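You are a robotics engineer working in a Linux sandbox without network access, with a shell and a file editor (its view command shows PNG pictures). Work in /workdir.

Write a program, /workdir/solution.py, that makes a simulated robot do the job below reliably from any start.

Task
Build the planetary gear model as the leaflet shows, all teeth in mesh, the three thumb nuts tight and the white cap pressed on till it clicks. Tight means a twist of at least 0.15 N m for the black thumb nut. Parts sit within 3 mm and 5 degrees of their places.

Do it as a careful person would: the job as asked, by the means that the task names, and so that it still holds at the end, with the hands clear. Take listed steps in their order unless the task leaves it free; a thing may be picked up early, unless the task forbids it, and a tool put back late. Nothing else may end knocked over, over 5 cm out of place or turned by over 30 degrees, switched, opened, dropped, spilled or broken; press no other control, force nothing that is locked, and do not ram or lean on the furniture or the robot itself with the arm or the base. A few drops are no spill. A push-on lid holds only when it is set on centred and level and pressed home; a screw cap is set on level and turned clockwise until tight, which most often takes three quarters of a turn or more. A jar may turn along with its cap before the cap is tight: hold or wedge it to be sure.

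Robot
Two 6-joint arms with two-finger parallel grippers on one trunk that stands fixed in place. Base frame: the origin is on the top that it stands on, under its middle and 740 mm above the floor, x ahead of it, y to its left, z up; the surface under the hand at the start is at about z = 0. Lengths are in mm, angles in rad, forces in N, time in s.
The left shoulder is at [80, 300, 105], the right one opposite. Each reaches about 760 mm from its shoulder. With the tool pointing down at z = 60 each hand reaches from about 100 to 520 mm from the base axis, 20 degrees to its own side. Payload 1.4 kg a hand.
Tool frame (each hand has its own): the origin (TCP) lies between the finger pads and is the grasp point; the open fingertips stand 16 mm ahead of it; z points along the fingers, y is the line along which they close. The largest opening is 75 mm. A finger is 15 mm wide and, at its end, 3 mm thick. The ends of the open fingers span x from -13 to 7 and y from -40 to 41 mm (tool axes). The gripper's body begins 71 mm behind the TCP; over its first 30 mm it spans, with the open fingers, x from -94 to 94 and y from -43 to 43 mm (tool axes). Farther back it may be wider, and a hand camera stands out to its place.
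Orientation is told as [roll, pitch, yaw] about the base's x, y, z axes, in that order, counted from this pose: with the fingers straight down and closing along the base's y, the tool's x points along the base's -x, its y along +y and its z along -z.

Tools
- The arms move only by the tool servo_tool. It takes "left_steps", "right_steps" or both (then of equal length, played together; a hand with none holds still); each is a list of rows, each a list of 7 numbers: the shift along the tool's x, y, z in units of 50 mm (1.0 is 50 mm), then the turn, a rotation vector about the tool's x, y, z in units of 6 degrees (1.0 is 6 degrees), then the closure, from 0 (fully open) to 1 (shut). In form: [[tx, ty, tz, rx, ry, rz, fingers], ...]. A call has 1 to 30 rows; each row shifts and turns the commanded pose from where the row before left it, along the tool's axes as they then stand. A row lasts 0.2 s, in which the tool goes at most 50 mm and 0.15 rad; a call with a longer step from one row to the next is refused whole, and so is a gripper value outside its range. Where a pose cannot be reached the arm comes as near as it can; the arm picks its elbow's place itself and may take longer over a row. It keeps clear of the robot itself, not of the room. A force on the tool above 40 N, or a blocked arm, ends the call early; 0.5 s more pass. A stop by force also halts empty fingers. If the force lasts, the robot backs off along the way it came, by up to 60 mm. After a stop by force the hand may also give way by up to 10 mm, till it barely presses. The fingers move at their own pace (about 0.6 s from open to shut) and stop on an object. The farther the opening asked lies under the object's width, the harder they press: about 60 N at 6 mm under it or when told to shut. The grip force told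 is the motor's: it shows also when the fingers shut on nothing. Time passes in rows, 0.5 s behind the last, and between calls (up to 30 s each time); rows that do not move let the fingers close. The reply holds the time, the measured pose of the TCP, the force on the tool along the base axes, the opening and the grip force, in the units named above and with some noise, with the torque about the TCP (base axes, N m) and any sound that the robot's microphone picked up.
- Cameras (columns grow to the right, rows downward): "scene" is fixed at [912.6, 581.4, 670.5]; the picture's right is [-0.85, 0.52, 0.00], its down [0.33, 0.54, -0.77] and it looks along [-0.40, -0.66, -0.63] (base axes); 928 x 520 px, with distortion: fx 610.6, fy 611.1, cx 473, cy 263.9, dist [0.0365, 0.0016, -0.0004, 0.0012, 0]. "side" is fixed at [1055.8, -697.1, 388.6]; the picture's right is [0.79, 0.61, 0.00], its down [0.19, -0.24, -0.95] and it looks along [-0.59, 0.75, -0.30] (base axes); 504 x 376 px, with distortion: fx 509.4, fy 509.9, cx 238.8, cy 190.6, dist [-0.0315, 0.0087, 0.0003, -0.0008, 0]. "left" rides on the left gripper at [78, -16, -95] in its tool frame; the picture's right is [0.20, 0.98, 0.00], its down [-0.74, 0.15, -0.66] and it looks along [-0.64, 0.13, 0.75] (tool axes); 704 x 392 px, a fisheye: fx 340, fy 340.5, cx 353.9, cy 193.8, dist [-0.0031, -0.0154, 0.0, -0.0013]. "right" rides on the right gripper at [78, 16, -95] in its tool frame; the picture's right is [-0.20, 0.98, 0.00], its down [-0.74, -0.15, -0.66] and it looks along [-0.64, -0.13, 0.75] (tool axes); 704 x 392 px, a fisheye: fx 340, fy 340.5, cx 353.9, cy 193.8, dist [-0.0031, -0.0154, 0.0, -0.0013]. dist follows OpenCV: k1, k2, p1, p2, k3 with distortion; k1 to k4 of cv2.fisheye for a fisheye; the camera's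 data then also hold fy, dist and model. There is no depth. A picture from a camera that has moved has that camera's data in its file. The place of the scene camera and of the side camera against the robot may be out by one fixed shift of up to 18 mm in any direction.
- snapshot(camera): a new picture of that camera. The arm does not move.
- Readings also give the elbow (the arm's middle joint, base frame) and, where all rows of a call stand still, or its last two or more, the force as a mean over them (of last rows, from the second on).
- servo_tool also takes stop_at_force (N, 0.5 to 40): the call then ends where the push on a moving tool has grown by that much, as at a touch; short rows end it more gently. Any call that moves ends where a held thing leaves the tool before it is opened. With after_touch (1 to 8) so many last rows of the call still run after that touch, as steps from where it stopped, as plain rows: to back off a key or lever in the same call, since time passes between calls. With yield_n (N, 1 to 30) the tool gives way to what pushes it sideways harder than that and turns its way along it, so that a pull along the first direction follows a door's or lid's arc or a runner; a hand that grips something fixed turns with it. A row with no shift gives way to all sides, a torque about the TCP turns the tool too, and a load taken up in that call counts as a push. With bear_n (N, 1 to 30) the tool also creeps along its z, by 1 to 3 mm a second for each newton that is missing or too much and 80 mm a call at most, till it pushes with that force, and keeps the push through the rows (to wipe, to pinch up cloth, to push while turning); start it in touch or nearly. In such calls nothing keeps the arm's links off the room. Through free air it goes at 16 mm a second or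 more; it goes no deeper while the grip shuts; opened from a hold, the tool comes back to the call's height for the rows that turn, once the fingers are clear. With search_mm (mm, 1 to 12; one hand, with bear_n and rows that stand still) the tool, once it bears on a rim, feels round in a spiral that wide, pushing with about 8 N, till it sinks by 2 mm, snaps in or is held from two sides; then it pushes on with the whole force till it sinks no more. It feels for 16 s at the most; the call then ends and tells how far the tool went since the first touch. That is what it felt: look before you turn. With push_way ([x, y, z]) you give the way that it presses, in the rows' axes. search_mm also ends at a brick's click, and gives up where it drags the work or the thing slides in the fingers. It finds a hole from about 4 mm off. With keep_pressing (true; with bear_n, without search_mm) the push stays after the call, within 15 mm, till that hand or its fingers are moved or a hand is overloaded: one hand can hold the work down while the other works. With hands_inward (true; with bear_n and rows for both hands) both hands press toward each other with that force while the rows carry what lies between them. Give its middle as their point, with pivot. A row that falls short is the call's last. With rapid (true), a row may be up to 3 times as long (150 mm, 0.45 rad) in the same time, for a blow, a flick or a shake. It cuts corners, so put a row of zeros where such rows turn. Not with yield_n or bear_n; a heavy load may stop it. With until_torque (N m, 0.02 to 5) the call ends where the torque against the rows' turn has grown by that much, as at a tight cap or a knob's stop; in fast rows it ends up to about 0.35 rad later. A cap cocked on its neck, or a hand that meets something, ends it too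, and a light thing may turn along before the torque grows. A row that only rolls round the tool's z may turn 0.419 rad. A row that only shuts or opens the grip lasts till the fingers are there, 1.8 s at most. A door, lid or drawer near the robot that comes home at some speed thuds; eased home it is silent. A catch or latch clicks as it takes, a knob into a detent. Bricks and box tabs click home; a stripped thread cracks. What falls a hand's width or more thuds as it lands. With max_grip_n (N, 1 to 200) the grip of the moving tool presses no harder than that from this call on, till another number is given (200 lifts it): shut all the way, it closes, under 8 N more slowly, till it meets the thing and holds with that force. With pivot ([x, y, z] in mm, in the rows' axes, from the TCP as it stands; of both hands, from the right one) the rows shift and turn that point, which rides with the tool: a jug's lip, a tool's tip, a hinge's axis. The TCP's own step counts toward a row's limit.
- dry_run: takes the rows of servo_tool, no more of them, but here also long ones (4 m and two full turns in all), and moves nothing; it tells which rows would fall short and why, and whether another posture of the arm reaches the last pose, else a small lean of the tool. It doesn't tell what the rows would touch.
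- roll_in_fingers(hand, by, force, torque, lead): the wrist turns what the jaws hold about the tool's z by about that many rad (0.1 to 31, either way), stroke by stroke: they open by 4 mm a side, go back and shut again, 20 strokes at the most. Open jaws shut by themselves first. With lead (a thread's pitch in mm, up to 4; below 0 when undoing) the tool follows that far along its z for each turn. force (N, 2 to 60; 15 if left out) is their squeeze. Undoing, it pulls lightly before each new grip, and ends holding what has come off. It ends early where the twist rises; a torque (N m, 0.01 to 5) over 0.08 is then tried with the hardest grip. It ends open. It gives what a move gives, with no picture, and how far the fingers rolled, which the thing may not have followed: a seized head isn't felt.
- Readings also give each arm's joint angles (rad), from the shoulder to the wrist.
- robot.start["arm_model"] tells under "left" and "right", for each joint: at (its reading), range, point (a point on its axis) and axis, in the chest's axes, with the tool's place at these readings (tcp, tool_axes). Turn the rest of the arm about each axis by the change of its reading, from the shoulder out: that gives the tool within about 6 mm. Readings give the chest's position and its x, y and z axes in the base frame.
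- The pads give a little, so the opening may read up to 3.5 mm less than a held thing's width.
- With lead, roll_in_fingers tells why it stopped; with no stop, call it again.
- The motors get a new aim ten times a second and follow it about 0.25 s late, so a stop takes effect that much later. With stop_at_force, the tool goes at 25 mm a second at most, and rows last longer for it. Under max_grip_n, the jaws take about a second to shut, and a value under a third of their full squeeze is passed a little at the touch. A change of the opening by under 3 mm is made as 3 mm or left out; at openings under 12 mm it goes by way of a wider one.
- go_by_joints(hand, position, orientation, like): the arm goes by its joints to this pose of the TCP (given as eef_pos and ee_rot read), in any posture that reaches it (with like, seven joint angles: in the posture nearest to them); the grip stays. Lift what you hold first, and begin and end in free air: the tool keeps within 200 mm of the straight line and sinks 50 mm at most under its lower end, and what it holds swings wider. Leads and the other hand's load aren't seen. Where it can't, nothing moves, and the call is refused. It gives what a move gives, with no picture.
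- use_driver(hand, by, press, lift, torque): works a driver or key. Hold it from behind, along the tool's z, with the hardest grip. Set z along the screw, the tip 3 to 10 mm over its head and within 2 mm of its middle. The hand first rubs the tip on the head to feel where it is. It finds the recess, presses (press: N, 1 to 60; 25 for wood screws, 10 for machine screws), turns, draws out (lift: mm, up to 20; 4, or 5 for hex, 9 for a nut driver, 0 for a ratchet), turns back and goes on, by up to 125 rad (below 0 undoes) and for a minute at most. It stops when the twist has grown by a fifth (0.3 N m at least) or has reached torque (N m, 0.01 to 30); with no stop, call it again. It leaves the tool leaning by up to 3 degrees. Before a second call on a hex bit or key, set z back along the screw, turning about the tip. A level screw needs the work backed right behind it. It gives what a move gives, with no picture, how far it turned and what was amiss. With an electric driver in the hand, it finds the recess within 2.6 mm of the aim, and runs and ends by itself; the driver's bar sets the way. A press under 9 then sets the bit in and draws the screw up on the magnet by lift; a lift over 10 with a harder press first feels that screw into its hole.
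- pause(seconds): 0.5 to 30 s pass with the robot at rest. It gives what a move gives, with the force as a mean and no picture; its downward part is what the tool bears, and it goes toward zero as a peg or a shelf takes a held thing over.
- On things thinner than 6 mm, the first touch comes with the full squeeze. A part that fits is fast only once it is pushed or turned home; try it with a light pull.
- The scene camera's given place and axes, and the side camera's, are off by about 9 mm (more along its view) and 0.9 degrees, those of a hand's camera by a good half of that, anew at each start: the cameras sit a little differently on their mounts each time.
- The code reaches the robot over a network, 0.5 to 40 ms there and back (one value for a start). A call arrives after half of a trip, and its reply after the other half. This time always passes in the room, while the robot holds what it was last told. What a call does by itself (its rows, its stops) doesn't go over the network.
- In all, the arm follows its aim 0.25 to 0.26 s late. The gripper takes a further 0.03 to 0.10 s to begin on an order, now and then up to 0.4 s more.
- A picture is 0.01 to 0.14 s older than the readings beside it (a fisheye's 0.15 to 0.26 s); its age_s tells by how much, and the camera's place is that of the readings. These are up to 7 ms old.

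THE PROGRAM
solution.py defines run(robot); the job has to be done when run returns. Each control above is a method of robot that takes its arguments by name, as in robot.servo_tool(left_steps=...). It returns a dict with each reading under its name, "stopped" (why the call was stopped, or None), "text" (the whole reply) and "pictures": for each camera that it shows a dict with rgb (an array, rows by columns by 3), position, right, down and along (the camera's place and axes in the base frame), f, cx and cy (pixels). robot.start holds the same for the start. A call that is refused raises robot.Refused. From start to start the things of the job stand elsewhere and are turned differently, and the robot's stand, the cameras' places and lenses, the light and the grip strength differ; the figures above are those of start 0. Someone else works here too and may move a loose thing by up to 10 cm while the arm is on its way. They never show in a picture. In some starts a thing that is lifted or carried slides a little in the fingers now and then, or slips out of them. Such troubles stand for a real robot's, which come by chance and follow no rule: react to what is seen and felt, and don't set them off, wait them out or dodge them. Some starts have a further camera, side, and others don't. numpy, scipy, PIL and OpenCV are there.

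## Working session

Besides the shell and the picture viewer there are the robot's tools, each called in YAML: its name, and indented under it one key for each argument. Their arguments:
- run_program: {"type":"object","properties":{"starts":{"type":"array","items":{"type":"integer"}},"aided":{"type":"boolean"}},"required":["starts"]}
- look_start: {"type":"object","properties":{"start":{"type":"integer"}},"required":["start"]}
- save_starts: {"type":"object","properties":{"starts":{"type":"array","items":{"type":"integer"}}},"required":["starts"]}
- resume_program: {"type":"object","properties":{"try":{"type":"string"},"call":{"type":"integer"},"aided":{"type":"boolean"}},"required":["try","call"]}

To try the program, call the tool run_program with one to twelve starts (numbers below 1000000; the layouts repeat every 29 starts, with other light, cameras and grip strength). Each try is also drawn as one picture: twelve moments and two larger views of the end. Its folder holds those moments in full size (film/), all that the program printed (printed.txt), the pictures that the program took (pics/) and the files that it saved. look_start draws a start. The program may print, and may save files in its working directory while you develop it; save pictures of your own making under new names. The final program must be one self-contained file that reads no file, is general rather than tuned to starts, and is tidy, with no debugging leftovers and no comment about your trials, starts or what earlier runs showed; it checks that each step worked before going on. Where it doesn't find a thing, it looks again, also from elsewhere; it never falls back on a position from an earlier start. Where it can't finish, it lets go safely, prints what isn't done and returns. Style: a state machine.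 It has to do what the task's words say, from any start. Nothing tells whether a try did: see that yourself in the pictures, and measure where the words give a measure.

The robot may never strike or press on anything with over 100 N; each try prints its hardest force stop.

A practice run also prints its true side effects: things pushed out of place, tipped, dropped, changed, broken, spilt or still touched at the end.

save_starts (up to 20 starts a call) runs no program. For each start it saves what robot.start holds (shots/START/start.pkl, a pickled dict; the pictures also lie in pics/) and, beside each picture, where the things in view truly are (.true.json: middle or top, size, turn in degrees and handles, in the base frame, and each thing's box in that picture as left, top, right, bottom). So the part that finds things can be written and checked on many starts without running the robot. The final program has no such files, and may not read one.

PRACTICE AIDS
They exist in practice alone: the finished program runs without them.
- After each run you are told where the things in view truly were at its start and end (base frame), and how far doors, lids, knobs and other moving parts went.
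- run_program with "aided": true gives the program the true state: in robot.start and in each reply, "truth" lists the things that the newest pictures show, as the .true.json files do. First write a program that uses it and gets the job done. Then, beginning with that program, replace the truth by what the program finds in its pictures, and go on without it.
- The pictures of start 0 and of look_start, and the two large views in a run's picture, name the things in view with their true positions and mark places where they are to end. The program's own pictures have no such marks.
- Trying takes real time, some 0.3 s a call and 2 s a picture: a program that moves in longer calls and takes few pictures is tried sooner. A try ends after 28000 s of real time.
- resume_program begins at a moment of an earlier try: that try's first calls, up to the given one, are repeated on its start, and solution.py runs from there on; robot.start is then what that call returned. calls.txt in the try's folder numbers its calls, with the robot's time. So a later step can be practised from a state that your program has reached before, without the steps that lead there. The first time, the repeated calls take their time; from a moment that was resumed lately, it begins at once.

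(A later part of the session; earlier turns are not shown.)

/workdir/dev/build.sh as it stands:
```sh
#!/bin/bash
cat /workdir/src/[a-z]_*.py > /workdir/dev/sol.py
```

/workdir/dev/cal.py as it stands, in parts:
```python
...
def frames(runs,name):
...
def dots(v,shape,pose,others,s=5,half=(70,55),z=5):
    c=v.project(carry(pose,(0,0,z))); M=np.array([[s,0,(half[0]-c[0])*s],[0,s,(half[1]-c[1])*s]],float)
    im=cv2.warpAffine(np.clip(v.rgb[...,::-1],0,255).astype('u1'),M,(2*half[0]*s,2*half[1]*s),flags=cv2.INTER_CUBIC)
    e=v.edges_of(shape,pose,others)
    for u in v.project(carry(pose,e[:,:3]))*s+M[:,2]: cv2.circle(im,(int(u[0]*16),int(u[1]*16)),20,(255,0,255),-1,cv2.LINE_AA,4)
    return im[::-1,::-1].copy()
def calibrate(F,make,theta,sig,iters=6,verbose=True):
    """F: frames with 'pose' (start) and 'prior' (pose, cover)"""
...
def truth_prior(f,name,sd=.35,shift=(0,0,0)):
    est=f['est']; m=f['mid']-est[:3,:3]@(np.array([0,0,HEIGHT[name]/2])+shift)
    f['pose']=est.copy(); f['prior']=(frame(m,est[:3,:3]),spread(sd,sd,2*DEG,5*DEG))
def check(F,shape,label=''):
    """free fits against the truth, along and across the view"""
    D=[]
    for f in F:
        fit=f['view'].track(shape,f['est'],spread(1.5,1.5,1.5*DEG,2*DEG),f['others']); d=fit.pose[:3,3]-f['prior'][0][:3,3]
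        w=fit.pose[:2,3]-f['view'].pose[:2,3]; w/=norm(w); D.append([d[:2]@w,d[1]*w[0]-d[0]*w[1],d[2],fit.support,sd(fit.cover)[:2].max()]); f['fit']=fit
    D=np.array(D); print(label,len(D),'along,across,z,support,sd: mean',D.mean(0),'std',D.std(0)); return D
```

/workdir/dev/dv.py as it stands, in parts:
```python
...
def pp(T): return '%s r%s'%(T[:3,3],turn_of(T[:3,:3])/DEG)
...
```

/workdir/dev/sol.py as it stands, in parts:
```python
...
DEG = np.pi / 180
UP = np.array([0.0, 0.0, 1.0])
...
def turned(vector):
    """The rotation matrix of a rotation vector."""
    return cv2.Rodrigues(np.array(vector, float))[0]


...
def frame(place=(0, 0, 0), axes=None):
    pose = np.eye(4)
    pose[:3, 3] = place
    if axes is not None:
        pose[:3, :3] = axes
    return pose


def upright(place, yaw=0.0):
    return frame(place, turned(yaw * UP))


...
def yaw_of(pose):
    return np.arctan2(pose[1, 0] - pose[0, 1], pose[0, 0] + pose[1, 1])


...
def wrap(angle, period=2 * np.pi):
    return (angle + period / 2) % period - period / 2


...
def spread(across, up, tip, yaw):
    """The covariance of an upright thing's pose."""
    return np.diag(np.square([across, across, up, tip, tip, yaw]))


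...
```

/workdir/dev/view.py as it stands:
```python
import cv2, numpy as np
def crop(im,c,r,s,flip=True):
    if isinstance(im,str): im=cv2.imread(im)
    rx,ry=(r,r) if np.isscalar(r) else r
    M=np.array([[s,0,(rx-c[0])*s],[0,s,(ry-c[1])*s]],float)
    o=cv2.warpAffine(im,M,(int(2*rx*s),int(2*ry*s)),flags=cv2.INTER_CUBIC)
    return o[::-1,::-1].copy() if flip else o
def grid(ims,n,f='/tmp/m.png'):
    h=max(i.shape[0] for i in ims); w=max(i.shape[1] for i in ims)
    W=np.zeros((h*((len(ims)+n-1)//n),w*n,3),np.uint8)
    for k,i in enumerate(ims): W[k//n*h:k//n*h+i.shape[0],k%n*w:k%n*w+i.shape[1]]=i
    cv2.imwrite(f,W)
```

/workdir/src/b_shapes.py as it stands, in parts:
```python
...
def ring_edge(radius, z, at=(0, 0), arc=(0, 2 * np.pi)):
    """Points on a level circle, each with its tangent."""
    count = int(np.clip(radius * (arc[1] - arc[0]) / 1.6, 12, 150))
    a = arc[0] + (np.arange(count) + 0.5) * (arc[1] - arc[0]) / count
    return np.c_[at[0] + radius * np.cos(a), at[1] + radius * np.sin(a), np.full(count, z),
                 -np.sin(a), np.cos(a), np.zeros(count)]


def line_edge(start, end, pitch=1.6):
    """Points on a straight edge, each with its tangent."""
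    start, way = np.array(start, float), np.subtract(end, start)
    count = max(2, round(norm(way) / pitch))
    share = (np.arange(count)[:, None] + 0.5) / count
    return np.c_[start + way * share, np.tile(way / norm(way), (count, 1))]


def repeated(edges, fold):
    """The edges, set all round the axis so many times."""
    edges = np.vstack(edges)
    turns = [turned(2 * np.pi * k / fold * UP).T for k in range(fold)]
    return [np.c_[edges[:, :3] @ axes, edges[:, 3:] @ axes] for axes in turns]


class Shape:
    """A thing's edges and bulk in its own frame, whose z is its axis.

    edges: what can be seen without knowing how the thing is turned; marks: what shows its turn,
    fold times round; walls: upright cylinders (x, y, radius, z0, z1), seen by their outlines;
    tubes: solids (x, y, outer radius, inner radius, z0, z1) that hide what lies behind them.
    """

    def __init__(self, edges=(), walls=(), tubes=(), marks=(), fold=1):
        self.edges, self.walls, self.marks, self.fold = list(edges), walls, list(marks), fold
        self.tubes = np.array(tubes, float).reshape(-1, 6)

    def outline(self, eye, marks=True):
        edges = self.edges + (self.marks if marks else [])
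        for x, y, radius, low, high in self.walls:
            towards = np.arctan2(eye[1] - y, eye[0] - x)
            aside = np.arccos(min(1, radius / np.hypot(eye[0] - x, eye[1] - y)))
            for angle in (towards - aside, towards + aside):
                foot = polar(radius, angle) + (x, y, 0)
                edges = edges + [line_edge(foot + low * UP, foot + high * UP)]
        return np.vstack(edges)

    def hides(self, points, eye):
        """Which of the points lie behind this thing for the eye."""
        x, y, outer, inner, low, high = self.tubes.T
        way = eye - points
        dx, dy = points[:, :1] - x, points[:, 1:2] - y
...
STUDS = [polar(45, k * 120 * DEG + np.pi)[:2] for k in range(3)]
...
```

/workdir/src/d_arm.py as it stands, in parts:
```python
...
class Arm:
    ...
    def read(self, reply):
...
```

View /tmp/m.png

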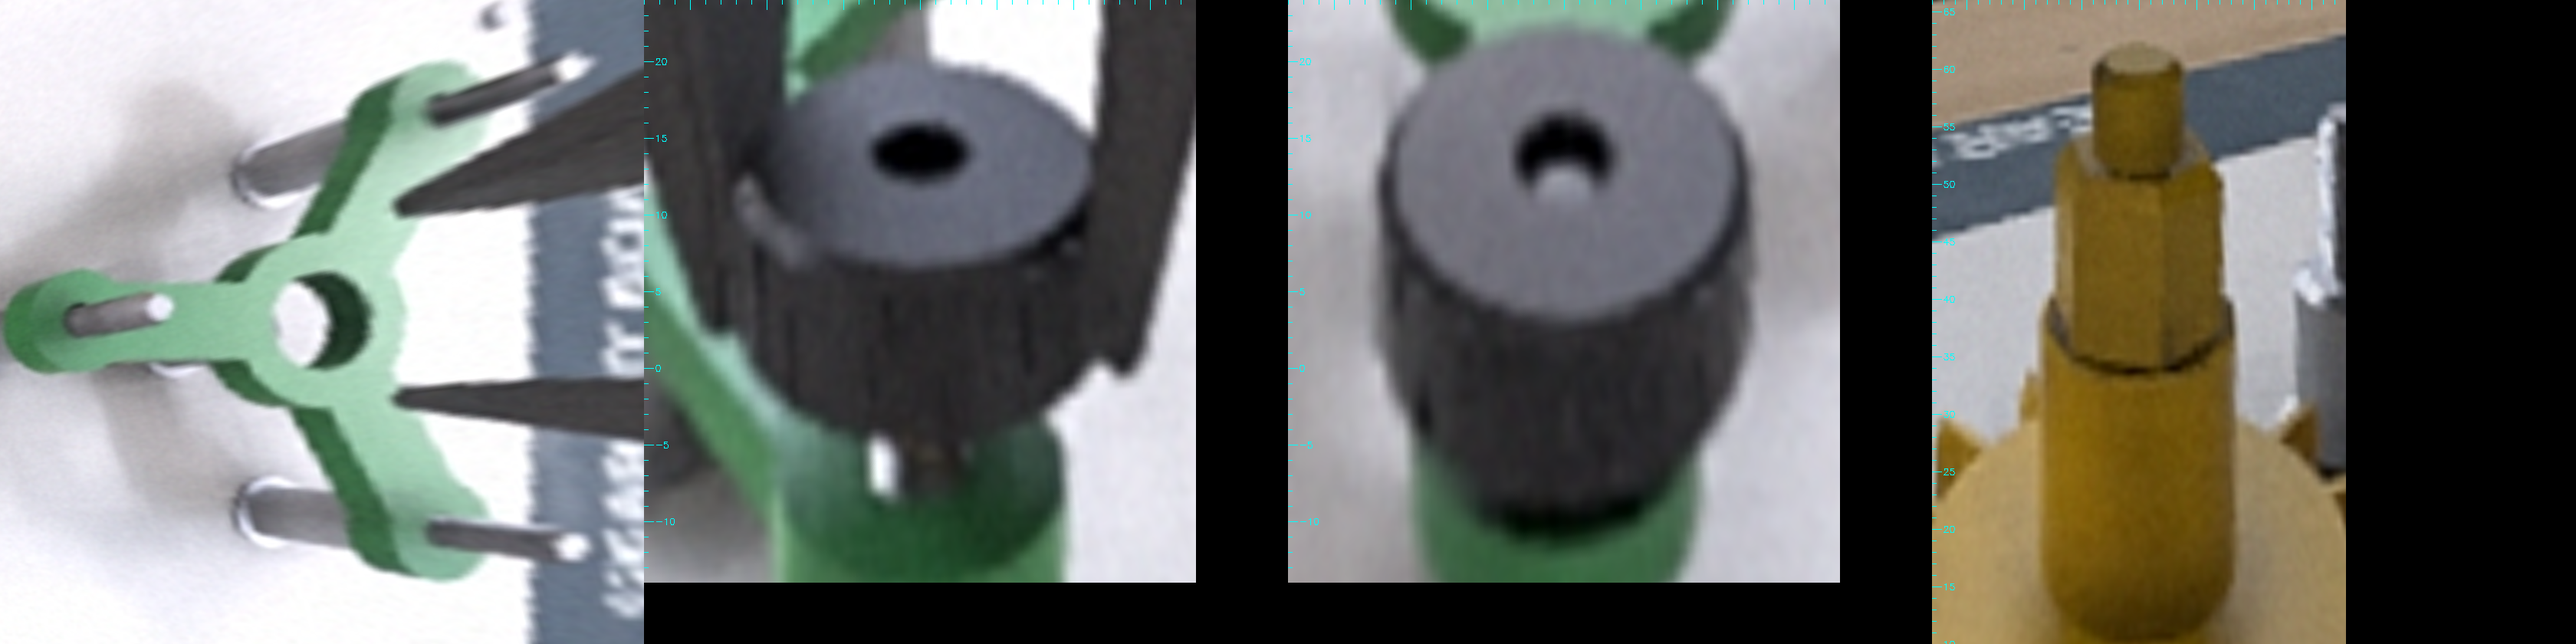

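```bash
cd /workdir; python - <<'EOF'
import re
p='src/b_shapes.py'; s=open(p).read()
s=s.replace('''    fold times round; walls: upright cylinders (x, y, radius, z0, z1), seen by their outlines;
    tubes: solids (x, y, outer radius, inner radius, z0, z1) that hide what lies behind them.
    """

    def __init__(self, edges=(), walls=(), tubes=(), marks=(), fold=1):
        self.edges, self.walls, self.marks, self.fold = list(edges), walls, list(marks), fold
        self.tubes = np.array(tubes, float).reshape(-1, 6)

    def outline(self, eye, marks=True):
        edges = self.edges + (self.marks if marks else [])
''','''    fold times round; walls: upright cylinders (x, y, radius, z0, z1), seen by their outlines;
    tubes: solids (x, y, outer radius, inner radius, z0, z1) that hide what lies behind them;
    skirts: edges of side faces, running anticlockwise, that show only where the face does.
    """

    def __init__(self, edges=(), walls=(), tubes=(), marks=(), fold=1, skirts=()):
        self.edges, self.walls, self.marks, self.fold = list(edges), walls, list(marks), fold
        self.tubes, self.skirts = np.array(tubes, float).reshape(-1, 6), list(skirts)

    def outline(self, eye, marks=True):
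        edges = self.edges + (self.marks if marks else [])
        for skirt in self.skirts:
            sight = eye - skirt[:, :3]
            edges = edges + [skirt[np.cross(sight, skirt[:, 3:])[:, 2] > 0.2 * norm(sight, axis=1)]]
''')
open(p,'w').write(s)
EOF
dev/build.sh; cat > /tmp/t2.py <<'EOF'
import sys; sys.path.insert(0,'/workdir/dev')
from cal import *
def mk(bore,hole,end,half,hub,top,foot):
    def rim(z): return [ring_edge(end,z,(-45,0),(65*DEG,295*DEG)),line_edge((-17,half,z),(-37,half,z)),line_edge((-37,-half,z),(-17,-half,z)),ring_edge(hub,z,arc=(-28*DEG,28*DEG))]
    return Shape([ring_edge(bore,top)],(),[(0,0,14,bore,0,top)]+[(*(k*at),6,0,0,top) for at in STUDS for k in (.4,.6,.8,1)],
       repeated([ring_edge(hole,top,(-45,0))]+rim(top),3),3,repeated(rim(foot),3))
F=frames(['019_start1'],'CARRIER'); print([f['call'] for f in F])
G=[f for f in F if f['call']>=238]
for f in G:
    f['pose']=upright((0,0,20.7),0)@frame((0,0,0),turned(wrap(yaw_of(f['est']))*UP)); f['prior']=(f['pose'],spread(.15,.3,.2*DEG,.3*DEG))
H=[f for f in F if f['call']<238]
for f in H:
    f['pose']=f['est']; f['prior']=(f['est'],spread(3,3,2*DEG,2*DEG))
th=calibrate(G+H,mk,[9,3,9,6.5,15,6,0],[1,1,1,1,1,.01,1],8)
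for f in F: f['est']=f['pose']; print(f['call'],pp(f['pose']),f['mid'])
check(G,mk(*th)); 
for f in G: print(pp(f['fit'].pose))
grid([dots(f['view'],mk(*th),f['pose'],f['others'],4,(120,80)) for f in (F[3],F[-4],F[-2],F[-1])],2)
EOF
python /tmp/t2.py
```

```text
[74, 77, 84, 94, 99, 104, 109, 123, 128, 142, 151, 156, 170, 180, 185, 188, 193, 207, 213, 218, 228, 233, 238, 243, 248, 252]
theta [ 8.96  3.05  9.51  7.13 15.97  6.    0.12] 
   sd [0.05 0.02 0.02 0.03 0.03 0.01 0.02] support 0.91
74 [ 3.25 -4.57 80.81] r[ -1.44   0.53 119.04] [-7.  -4.  82.6]
77 [-0.08 -0.16 60.64] r[  0.77  -0.22 119.47] [-11.    0.   62.6]
84 [ 3.26 -0.02 45.95] r[  1.89  -1.39 119.68] [-8.   0.  48.6]
94 [ 2.63 -0.98 41.3 ] r[ -0.13  -0.31 119.94] [-9.  -1.  43.6]
99 [ 3.3   0.5  41.71] r[ -0.05  -0.96 120.02] [-8.   0.  44.6]
104 [ 2.51 -0.02 41.64] r[  0.1   -0.76 119.84] [-9.   0.  44.6]
109 [ 2.65 -0.31 40.59] r[  0.26  -0.75 119.88] [-8.   0.  42.6]
123 [ 3.09 -0.11 41.07] r[  0.19  -1.03 119.76] [-8.   0.  43.6]
128 [ 3.15 -0.62 40.59] r[  0.25  -1.1  119.67] [-8.  -1.  42.6]
142 [ 1.68  0.14 40.79] r[  0.58  -0.9  120.17] [-9.   0.  43.6]
151 [ 0.97 -0.14 40.91] r[  0.7   -0.82 120.16] [-10.    0.   43.6]
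156 [ 0.6  -0.25 39.86] r[  0.3   -0.58 120.02] [-10.    0.   42.6]
170 [ 1.21 -0.08 40.37] r[  0.01  -1.12 119.98] [-10.    0.   42.6]
180 [ 3.37 -0.21 41.13] r[ -0.33  -0.98 119.91] [-8.   0.  43.6]
185 [ 3.49 -0.32 40.7 ] r[ -0.01  -1.02 119.92] [-8.   0.  43.6]
188 [ 2.28  0.31 40.64] r[  0.2   -0.9  120.68] [-9.   0.  43.6]
193 [ 2.97 -0.04 40.32] r[  0.09  -0.87 120.62] [-8.   0.  42.6]
207 [ 0.1   0.98 40.48] r[  1.02  -0.88 119.18] [-11.    1.   43.6]
213 [ 2.52 -0.21 40.95] r[  0.59  -0.63 119.13] [-9.   0.  43.6]
218 [ 3.06 -0.59 40.36] r[  0.11  -0.55 119.04] [-8.  -1.  42.6]
228 [-0.84 -0.22 40.78] r[  0.72   0.06 119.93] [-12.    0.   43.6]
233 [-0.82  0.12 28.19] r[  1.98  -0.65 119.94] [-12.    0.   30.6]
238 [-0.08  0.25 20.95] r[ -0.19   0.03 119.83] [-12.    0.   23.6]
243 [-0.05  0.22 20.91] r[ -0.18   0.12 119.91] [-12.    0.   23.6]
248 [-0.07  0.26 20.82] r[ -0.17   0.13 119.9 ] [-12.    0.   23.6]
252 [-0.1   0.23 20.65] r[  0.02   0.09 120.01] [-12.    0.   23.6]
 4 along,across,z,support,sd: mean [-0.36  0.3   0.33  0.89  0.31] std [0.1  0.03 0.12 0.04 0.02]
[-0.54  0.28 21.22] r[ -0.08   0.03 119.86]
[-0.28  0.24 21.03] r[ -0.17   0.15 119.92]
[-0.31  0.3  20.95] r[ -0.14   0.14 119.93]
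[-0.43  0.21 20.9 ] r[  0.2    0.17 120.04]
```

View /tmp/m.png

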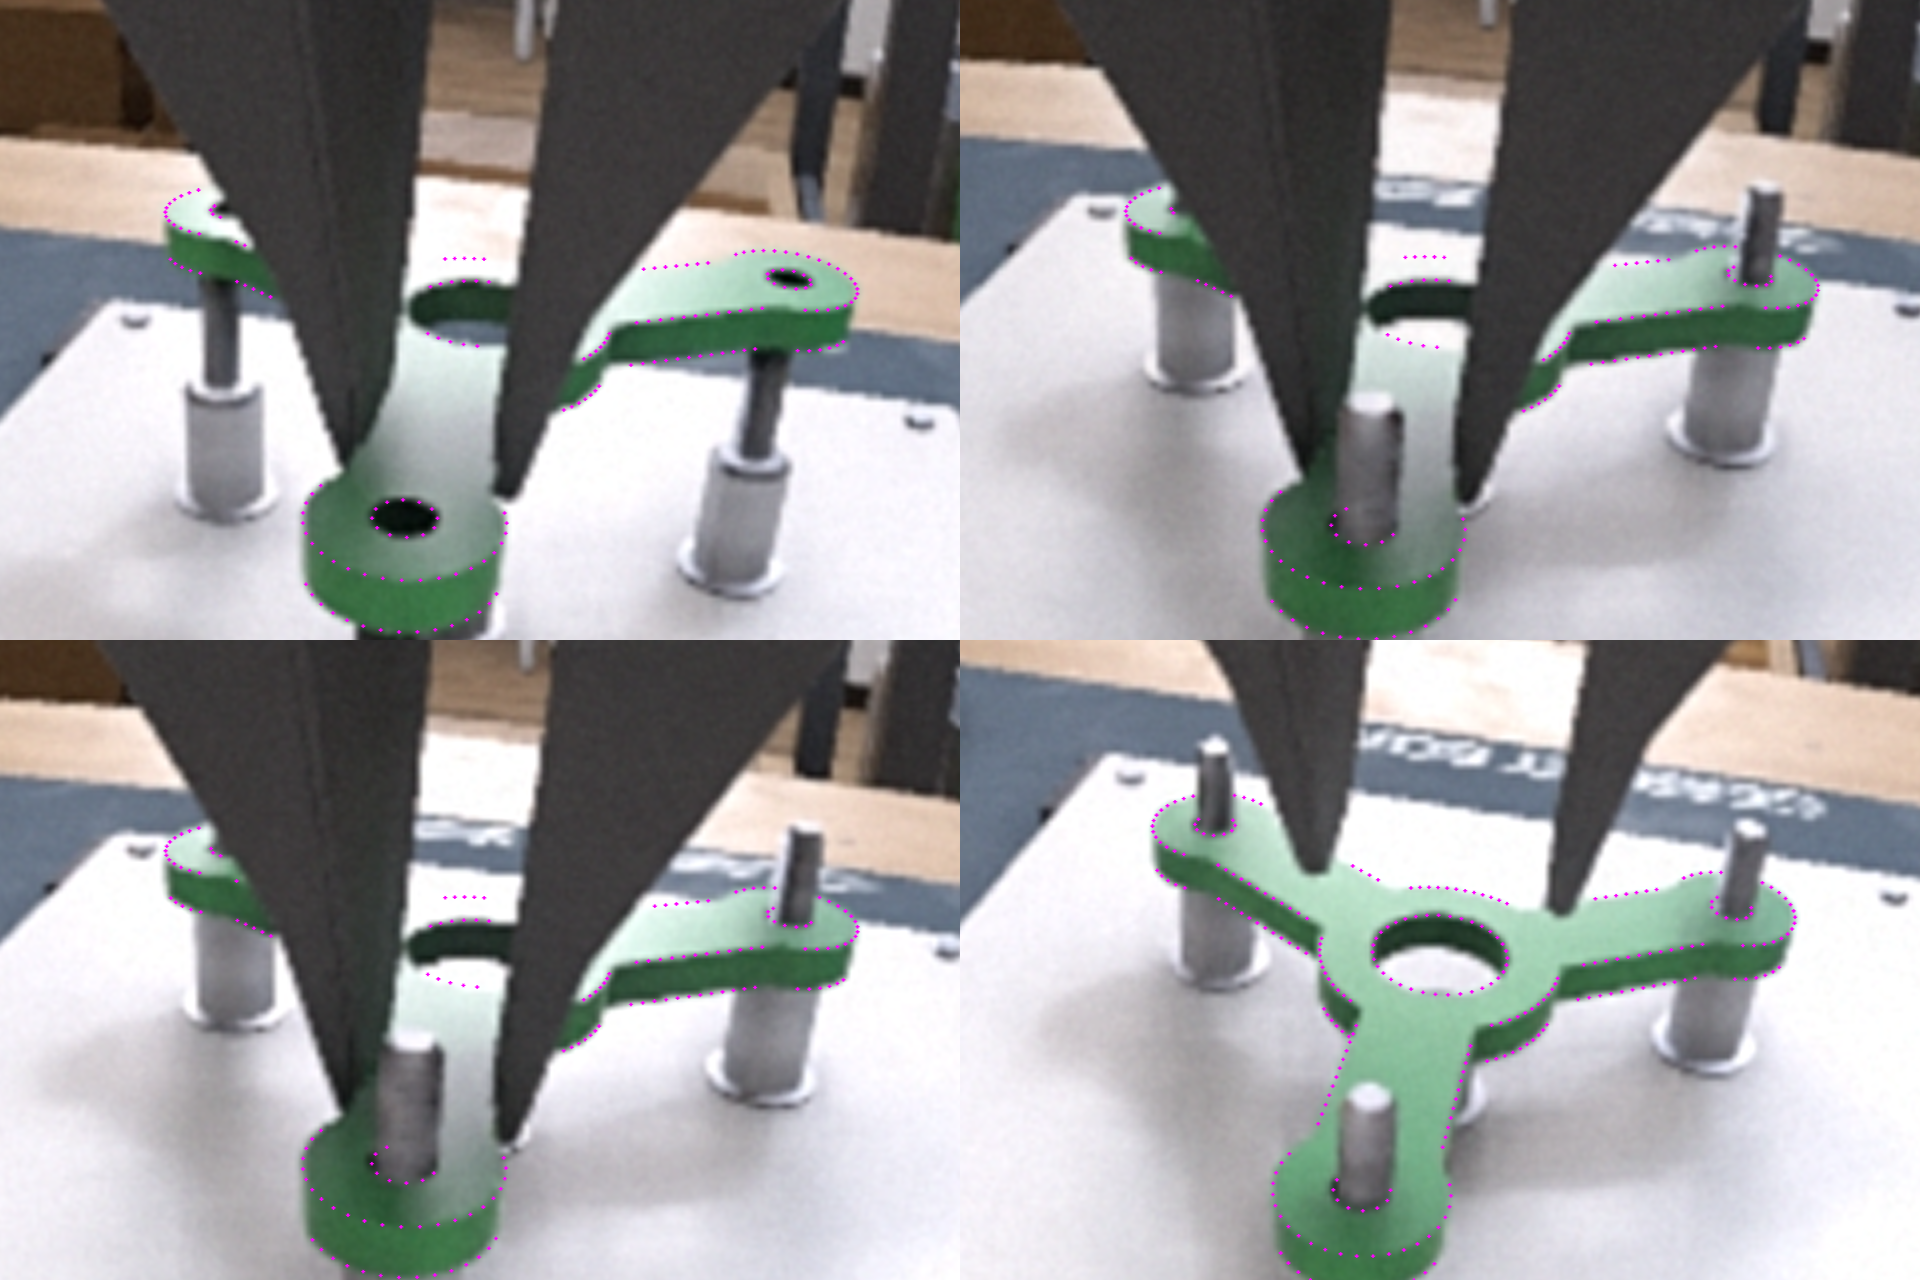

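```bash
cd /workdir; cat > /tmp/t3.py <<'EOF'
import sys; sys.path.insert(0,'/workdir/dev')
from cal import *
ims=[]
def go(name,runs,mk,th,sig,show,fix=None,**k):
    F=frames(runs,name)
    for f in F:
        truth_prior(f,name)
        if fix: fix(f)
    print(name); check(F,getattr(sol,name),'old')
    th=calibrate(F,mk,th,sig,8)
    for f in F: f['est']=f['pose']
    check(F,mk(*th),'new')
    for i in show: f=F[i]; ims.append(dots(f['view'],mk(*th),f['pose'],f['others'],**k))
    return F,th
def nut(top,hole,wall,foot,zf):
    return Shape([ring_edge(top,14),ring_edge(hole,14)],[(0,0,wall,5,12)],[(0,0,11,0,0,13)],skirts=[ring_edge(foot,zf)])
go('NUT',['019_start1'],lambda a,b,c,d,e:Shape([ring_edge(a,14),ring_edge(b,14)],[(0,0,c,5,12)],[(0,0,11.5,0,4,13.8)],skirts=[ring_edge(d,e)]),[11.3,3,12,10,1],[1,1,1,2,2],[0,3,-1],s=6,half=(55,50))
def wheel(a,b,c,d,e,za,zb,zd,hx):
    return Shape([ring_edge(a,za),ring_edge(b,zb),ring_edge(c,14)],[(0,0,e,2,9)],[(0,0,26,21,0,10.5),(0,0,11.5,0,0,14)],repeated([line_edge((hx,-3.2,14),(hx,3.2,14))],6),6,[ring_edge(d,zd)])
F,th=go('WHEEL',['019_start2'],wheel,[26.8,20.6,12,27,27,11,11,0,7.2],[1]*9,[0,3,-1],s=4,half=(82,75))
for f in F[::4]: print(f['call'],pp(f['pose']),f['t']['yaw'],f['mid'])
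grid(ims,3)
EOF
python /tmp/t3.py
```

```text
NUT
old 7 along,across,z,support,sd: mean [ 1.13  0.13 -0.71  0.74  0.87] std [0.89 0.19 0.37 0.11 0.18]
theta [11.17  3.06 12.08 11.81  3.87] 
   sd [0.09 0.05 0.13 0.15 0.16] support 0.96
new 7 along,across,z,support,sd: mean [0.06 0.13 0.01 0.95 0.66] std [0.35 0.14 0.58 0.05 0.03]
WHEEL
old 29 along,across,z,support,sd: mean [-0.32  0.55  1.26  0.68  0.17] std [0.26 0.28 0.36 0.02 0.  ]
theta [27.52 20.91 12.16 26.98 27.34 11.42 11.98 -0.11  6.67] 
   sd [0.03 0.02 0.01 0.04 0.03 0.01 0.01 0.04 0.02] support 0.93
new 29 along,across,z,support,sd: mean [0.24 0.45 0.5  0.93 0.17] std [0.27 0.28 0.36 0.01 0.  ]
234 [-0.16  0.51 81.34] r[ -0.08   0.14 -46.37] 73.0 [-1.   0.  87.6]
263 [ 1.19 -0.58 53.79] r[ -0.05   1.9  -16.89] 103.0 [ 1.  -1.  60.6]
306 [ 0.29 -0.36 53.86] r[  0.09   2.17 -16.91] 103.0 [ 0.  -1.  60.6]
340 [ 1.83 -0.37 53.91] r[  0.23   2.1  -16.34] 104.0 [ 2.  -1.  60.6]
368 [ 1.26 -0.16 53.49] r[  0.26   2.01 -19.83] 101.0 [ 1.  -1.  59.6]
405 [-1.18  0.39 55.13] r[  0.1    1.6  -16.82] 104.0 [-1.   0.  61.6]
427 [ 1.27  1.3  54.64] r[  0.38   1.61 -16.77] 104.0 [ 1.   1.  61.6]
446 [ 0.73 -0.47 53.63] r[  0.42   1.73 -16.75] 104.0 [ 1.  -1.  60.6]
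```

View /tmp/m.png

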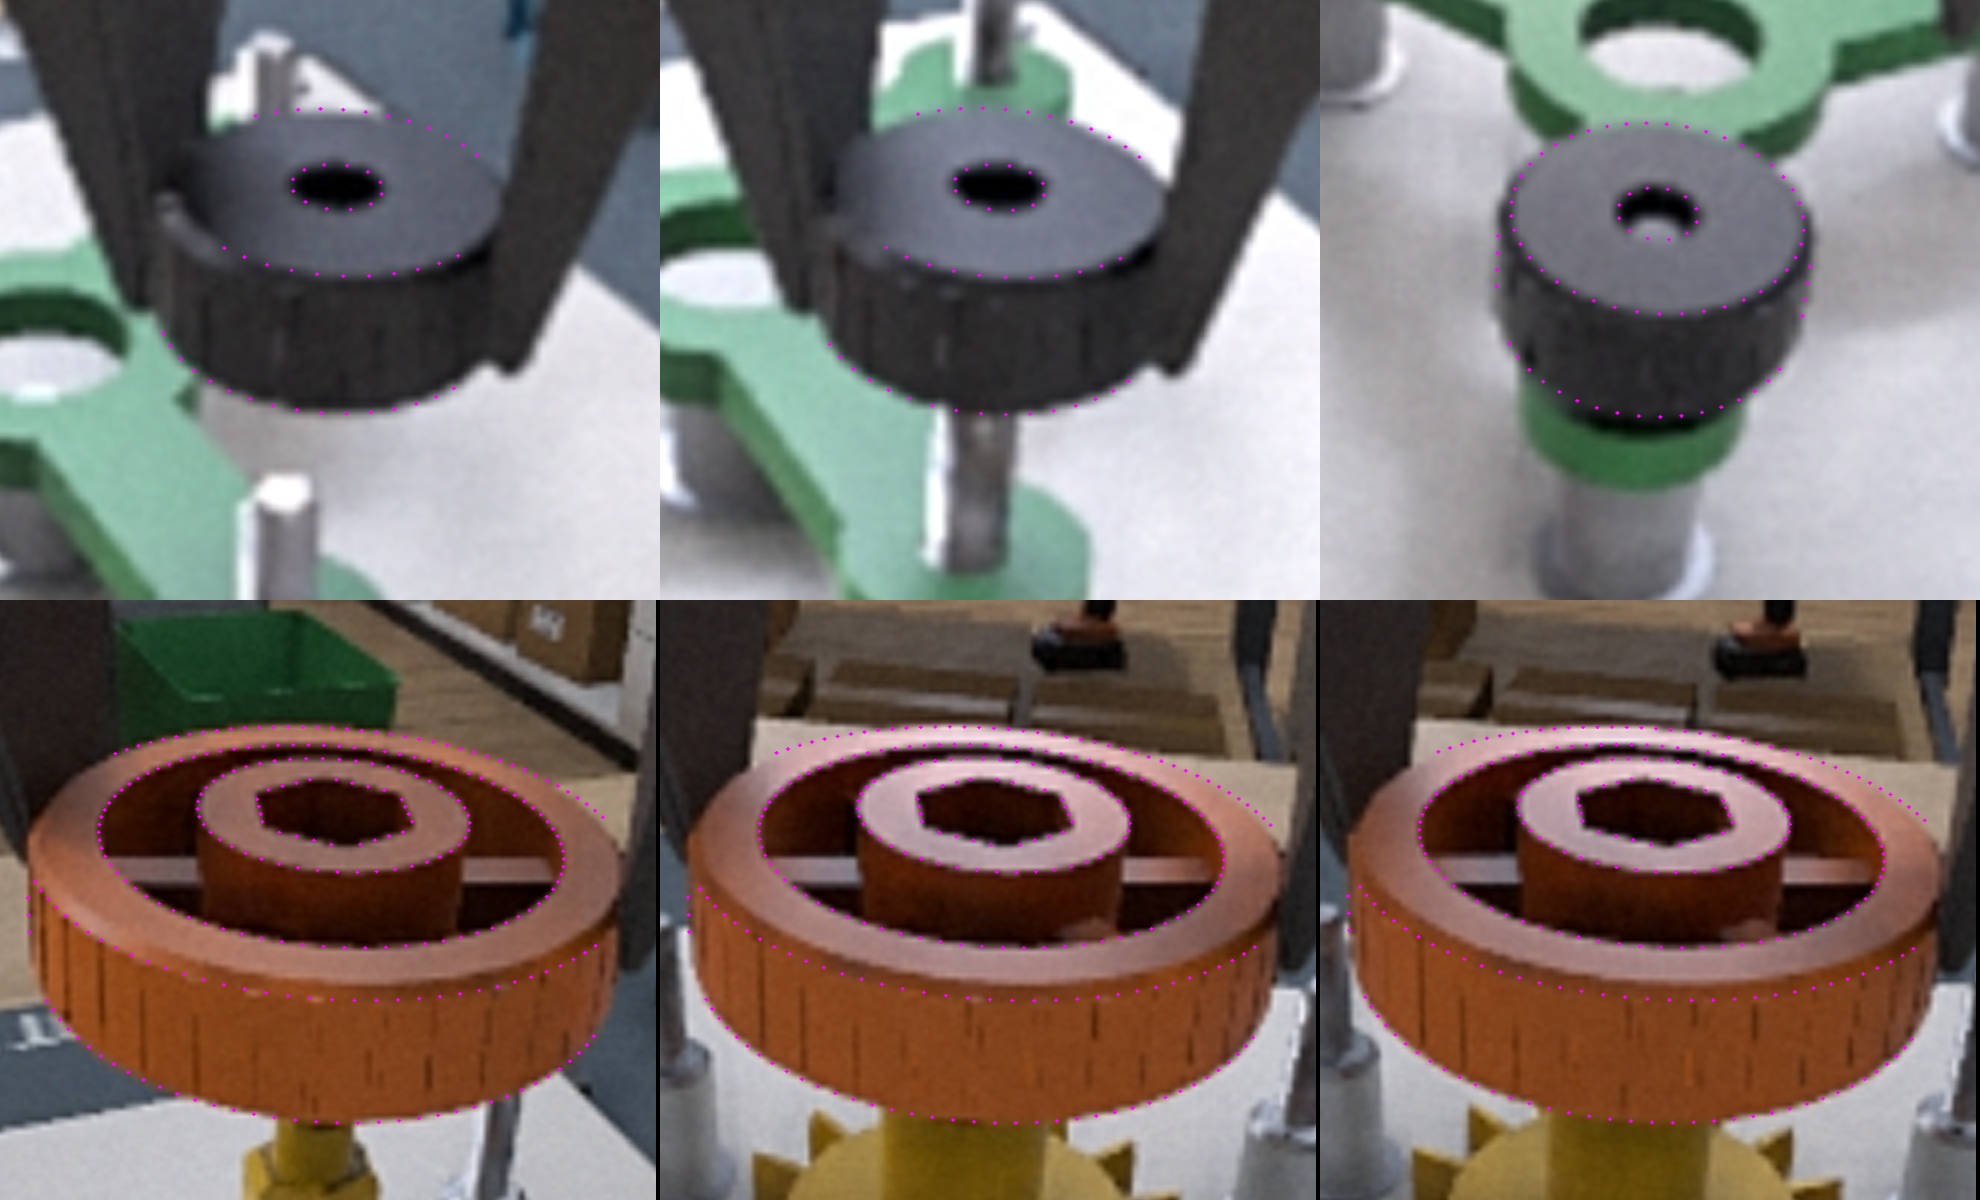

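```bash
cd /workdir; cat > /tmp/t4.py <<'EOF'
exec(open('/tmp/t3.py').read().split("def nut")[0])
def wheel(a,b,c,d,e,za,zd,hx):
    return Shape([ring_edge(a,za),ring_edge(b,za),ring_edge(c,14)],[(0,0,e,2,9)],[(0,0,26,21,0,11.7),(0,0,11.5,0,0,14)],repeated([line_edge((hx,-3.2,14),(hx,3.2,14))],6),6,[ring_edge(d,zd)])
F,th=go('WHEEL',['019_start2'],wheel,[26,21,12,27,27,12,0,6.7],[.3]*8,[0],s=4,half=(82,75))
def teeth(r0,r1,r2): return repeated([line_edge((20,0,17),(24.5,0,17)),line_edge((r2,0,3),(r2,0,14),2.5)],15)
def sun(disc,z,hub,neck,tip,r2,zs,top,rt):
    return Shape([ring_edge(disc,z),ring_edge(rt,top)],[(0,0,neck,19,36),(0,0,tip,53.5,58.5)],[(0,0,25.5,0,0,z-.1),(0,0,8,0,17,38),(0,0,6.5,0,38,52),(0,0,3.7,0,52,59.5)],teeth(0,0,r2),15,[ring_edge(hub,z),ring_edge(neck,zs)])
F,th=go('SUN',['019_start0','019_start2'],sun,[19,17,8.3,8.3,4,25.5,37.3,60,3.5],[1]*9,[1,5,7,-2],s=3,half=(110,110),z=30)
def planet(disc,z,bore,r2): return Shape([ring_edge(disc,z),ring_edge(bore,z)],(),[(0,0,25.5,bore,0,z-.1)],teeth(0,0,r2),15)
F,th=go('PLANET',['019_start0'],planet,[19,17,6.2,25.5],[1]*4,[1,8,-5,-1],s=4,half=(82,75))
def bearing(a,b,c,d,e,w,ze): return Shape([ring_edge(a,8),ring_edge(b,8),ring_edge(c,8),ring_edge(d,8)],[(0,0,w,1,7)],[(0,0,13.5,6.5,0,8)],skirts=[ring_edge(e,ze)])
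F,th=go('BEARING',['019_start0','019_start2'],bearing,[14,11.6,8.4,6,14,14,0],[1]*7,[1,8,-5],s=6,half=(55,50))
grid(ims,4)
EOF
python /tmp/t4.py
```

```text
WHEEL
old 29 along,across,z,support,sd: mean [-0.32  0.55  1.26  0.68  0.17] std [0.26 0.28 0.36 0.02 0.  ]
theta [26.14 20.92 12.17 26.97 27.34 12.01 -0.13  6.68] 
   sd [0.02 0.02 0.01 0.04 0.03 0.01 0.04 0.02] support 0.98
new 29 along,across,z,support,sd: mean [0.24 0.44 0.49 0.98 0.16] std [0.26 0.28 0.36 0.01 0.  ]
SUN
old 17 along,across,z,support,sd: mean [ 1.09  0.55 -0.23  0.85  0.27] std [0.35 0.43 0.34 0.04 0.04]
theta [18.89 17.1   8.46  8.4   4.02 25.5  38.15 60.    2.98] 
   sd [0.02 0.03 0.04 0.02 0.03 1.   0.04 0.04 0.04] support 0.83
new 17 along,across,z,support,sd: mean [0.36 0.53 0.2  0.82 0.19] std [0.35 0.43 0.33 0.04 0.03]
PLANET
old 39 along,across,z,support,sd: mean [ 0.87 -0.01 -0.18  0.86  0.37] std [0.54 0.57 0.34 0.03 0.02]
theta [18.87 17.    6.17 25.5 ] 
   sd [0.01 0.01 0.02 1.  ] support 0.87
new 39 along,across,z,support,sd: mean [ 0.14 -0.01  0.08  0.85  0.37] std [0.49 0.57 0.33 0.03 0.02]
BEARING
old 50 along,across,z,support,sd: mean [-0.15  0.19  0.4   0.92  0.44] std [0.54 0.38 0.46 0.04 0.06]
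theta [14.09 11.64  8.61  5.98 13.89 13.98 -0.15] 
   sd [0.02 0.01 0.01 0.01 0.04 0.06 0.05] support 0.93
new 50 along,across,z,support,sd: mean [0.14 0.18 0.19 0.93 0.45] std [0.37 0.38 0.37 0.04 0.06]
```

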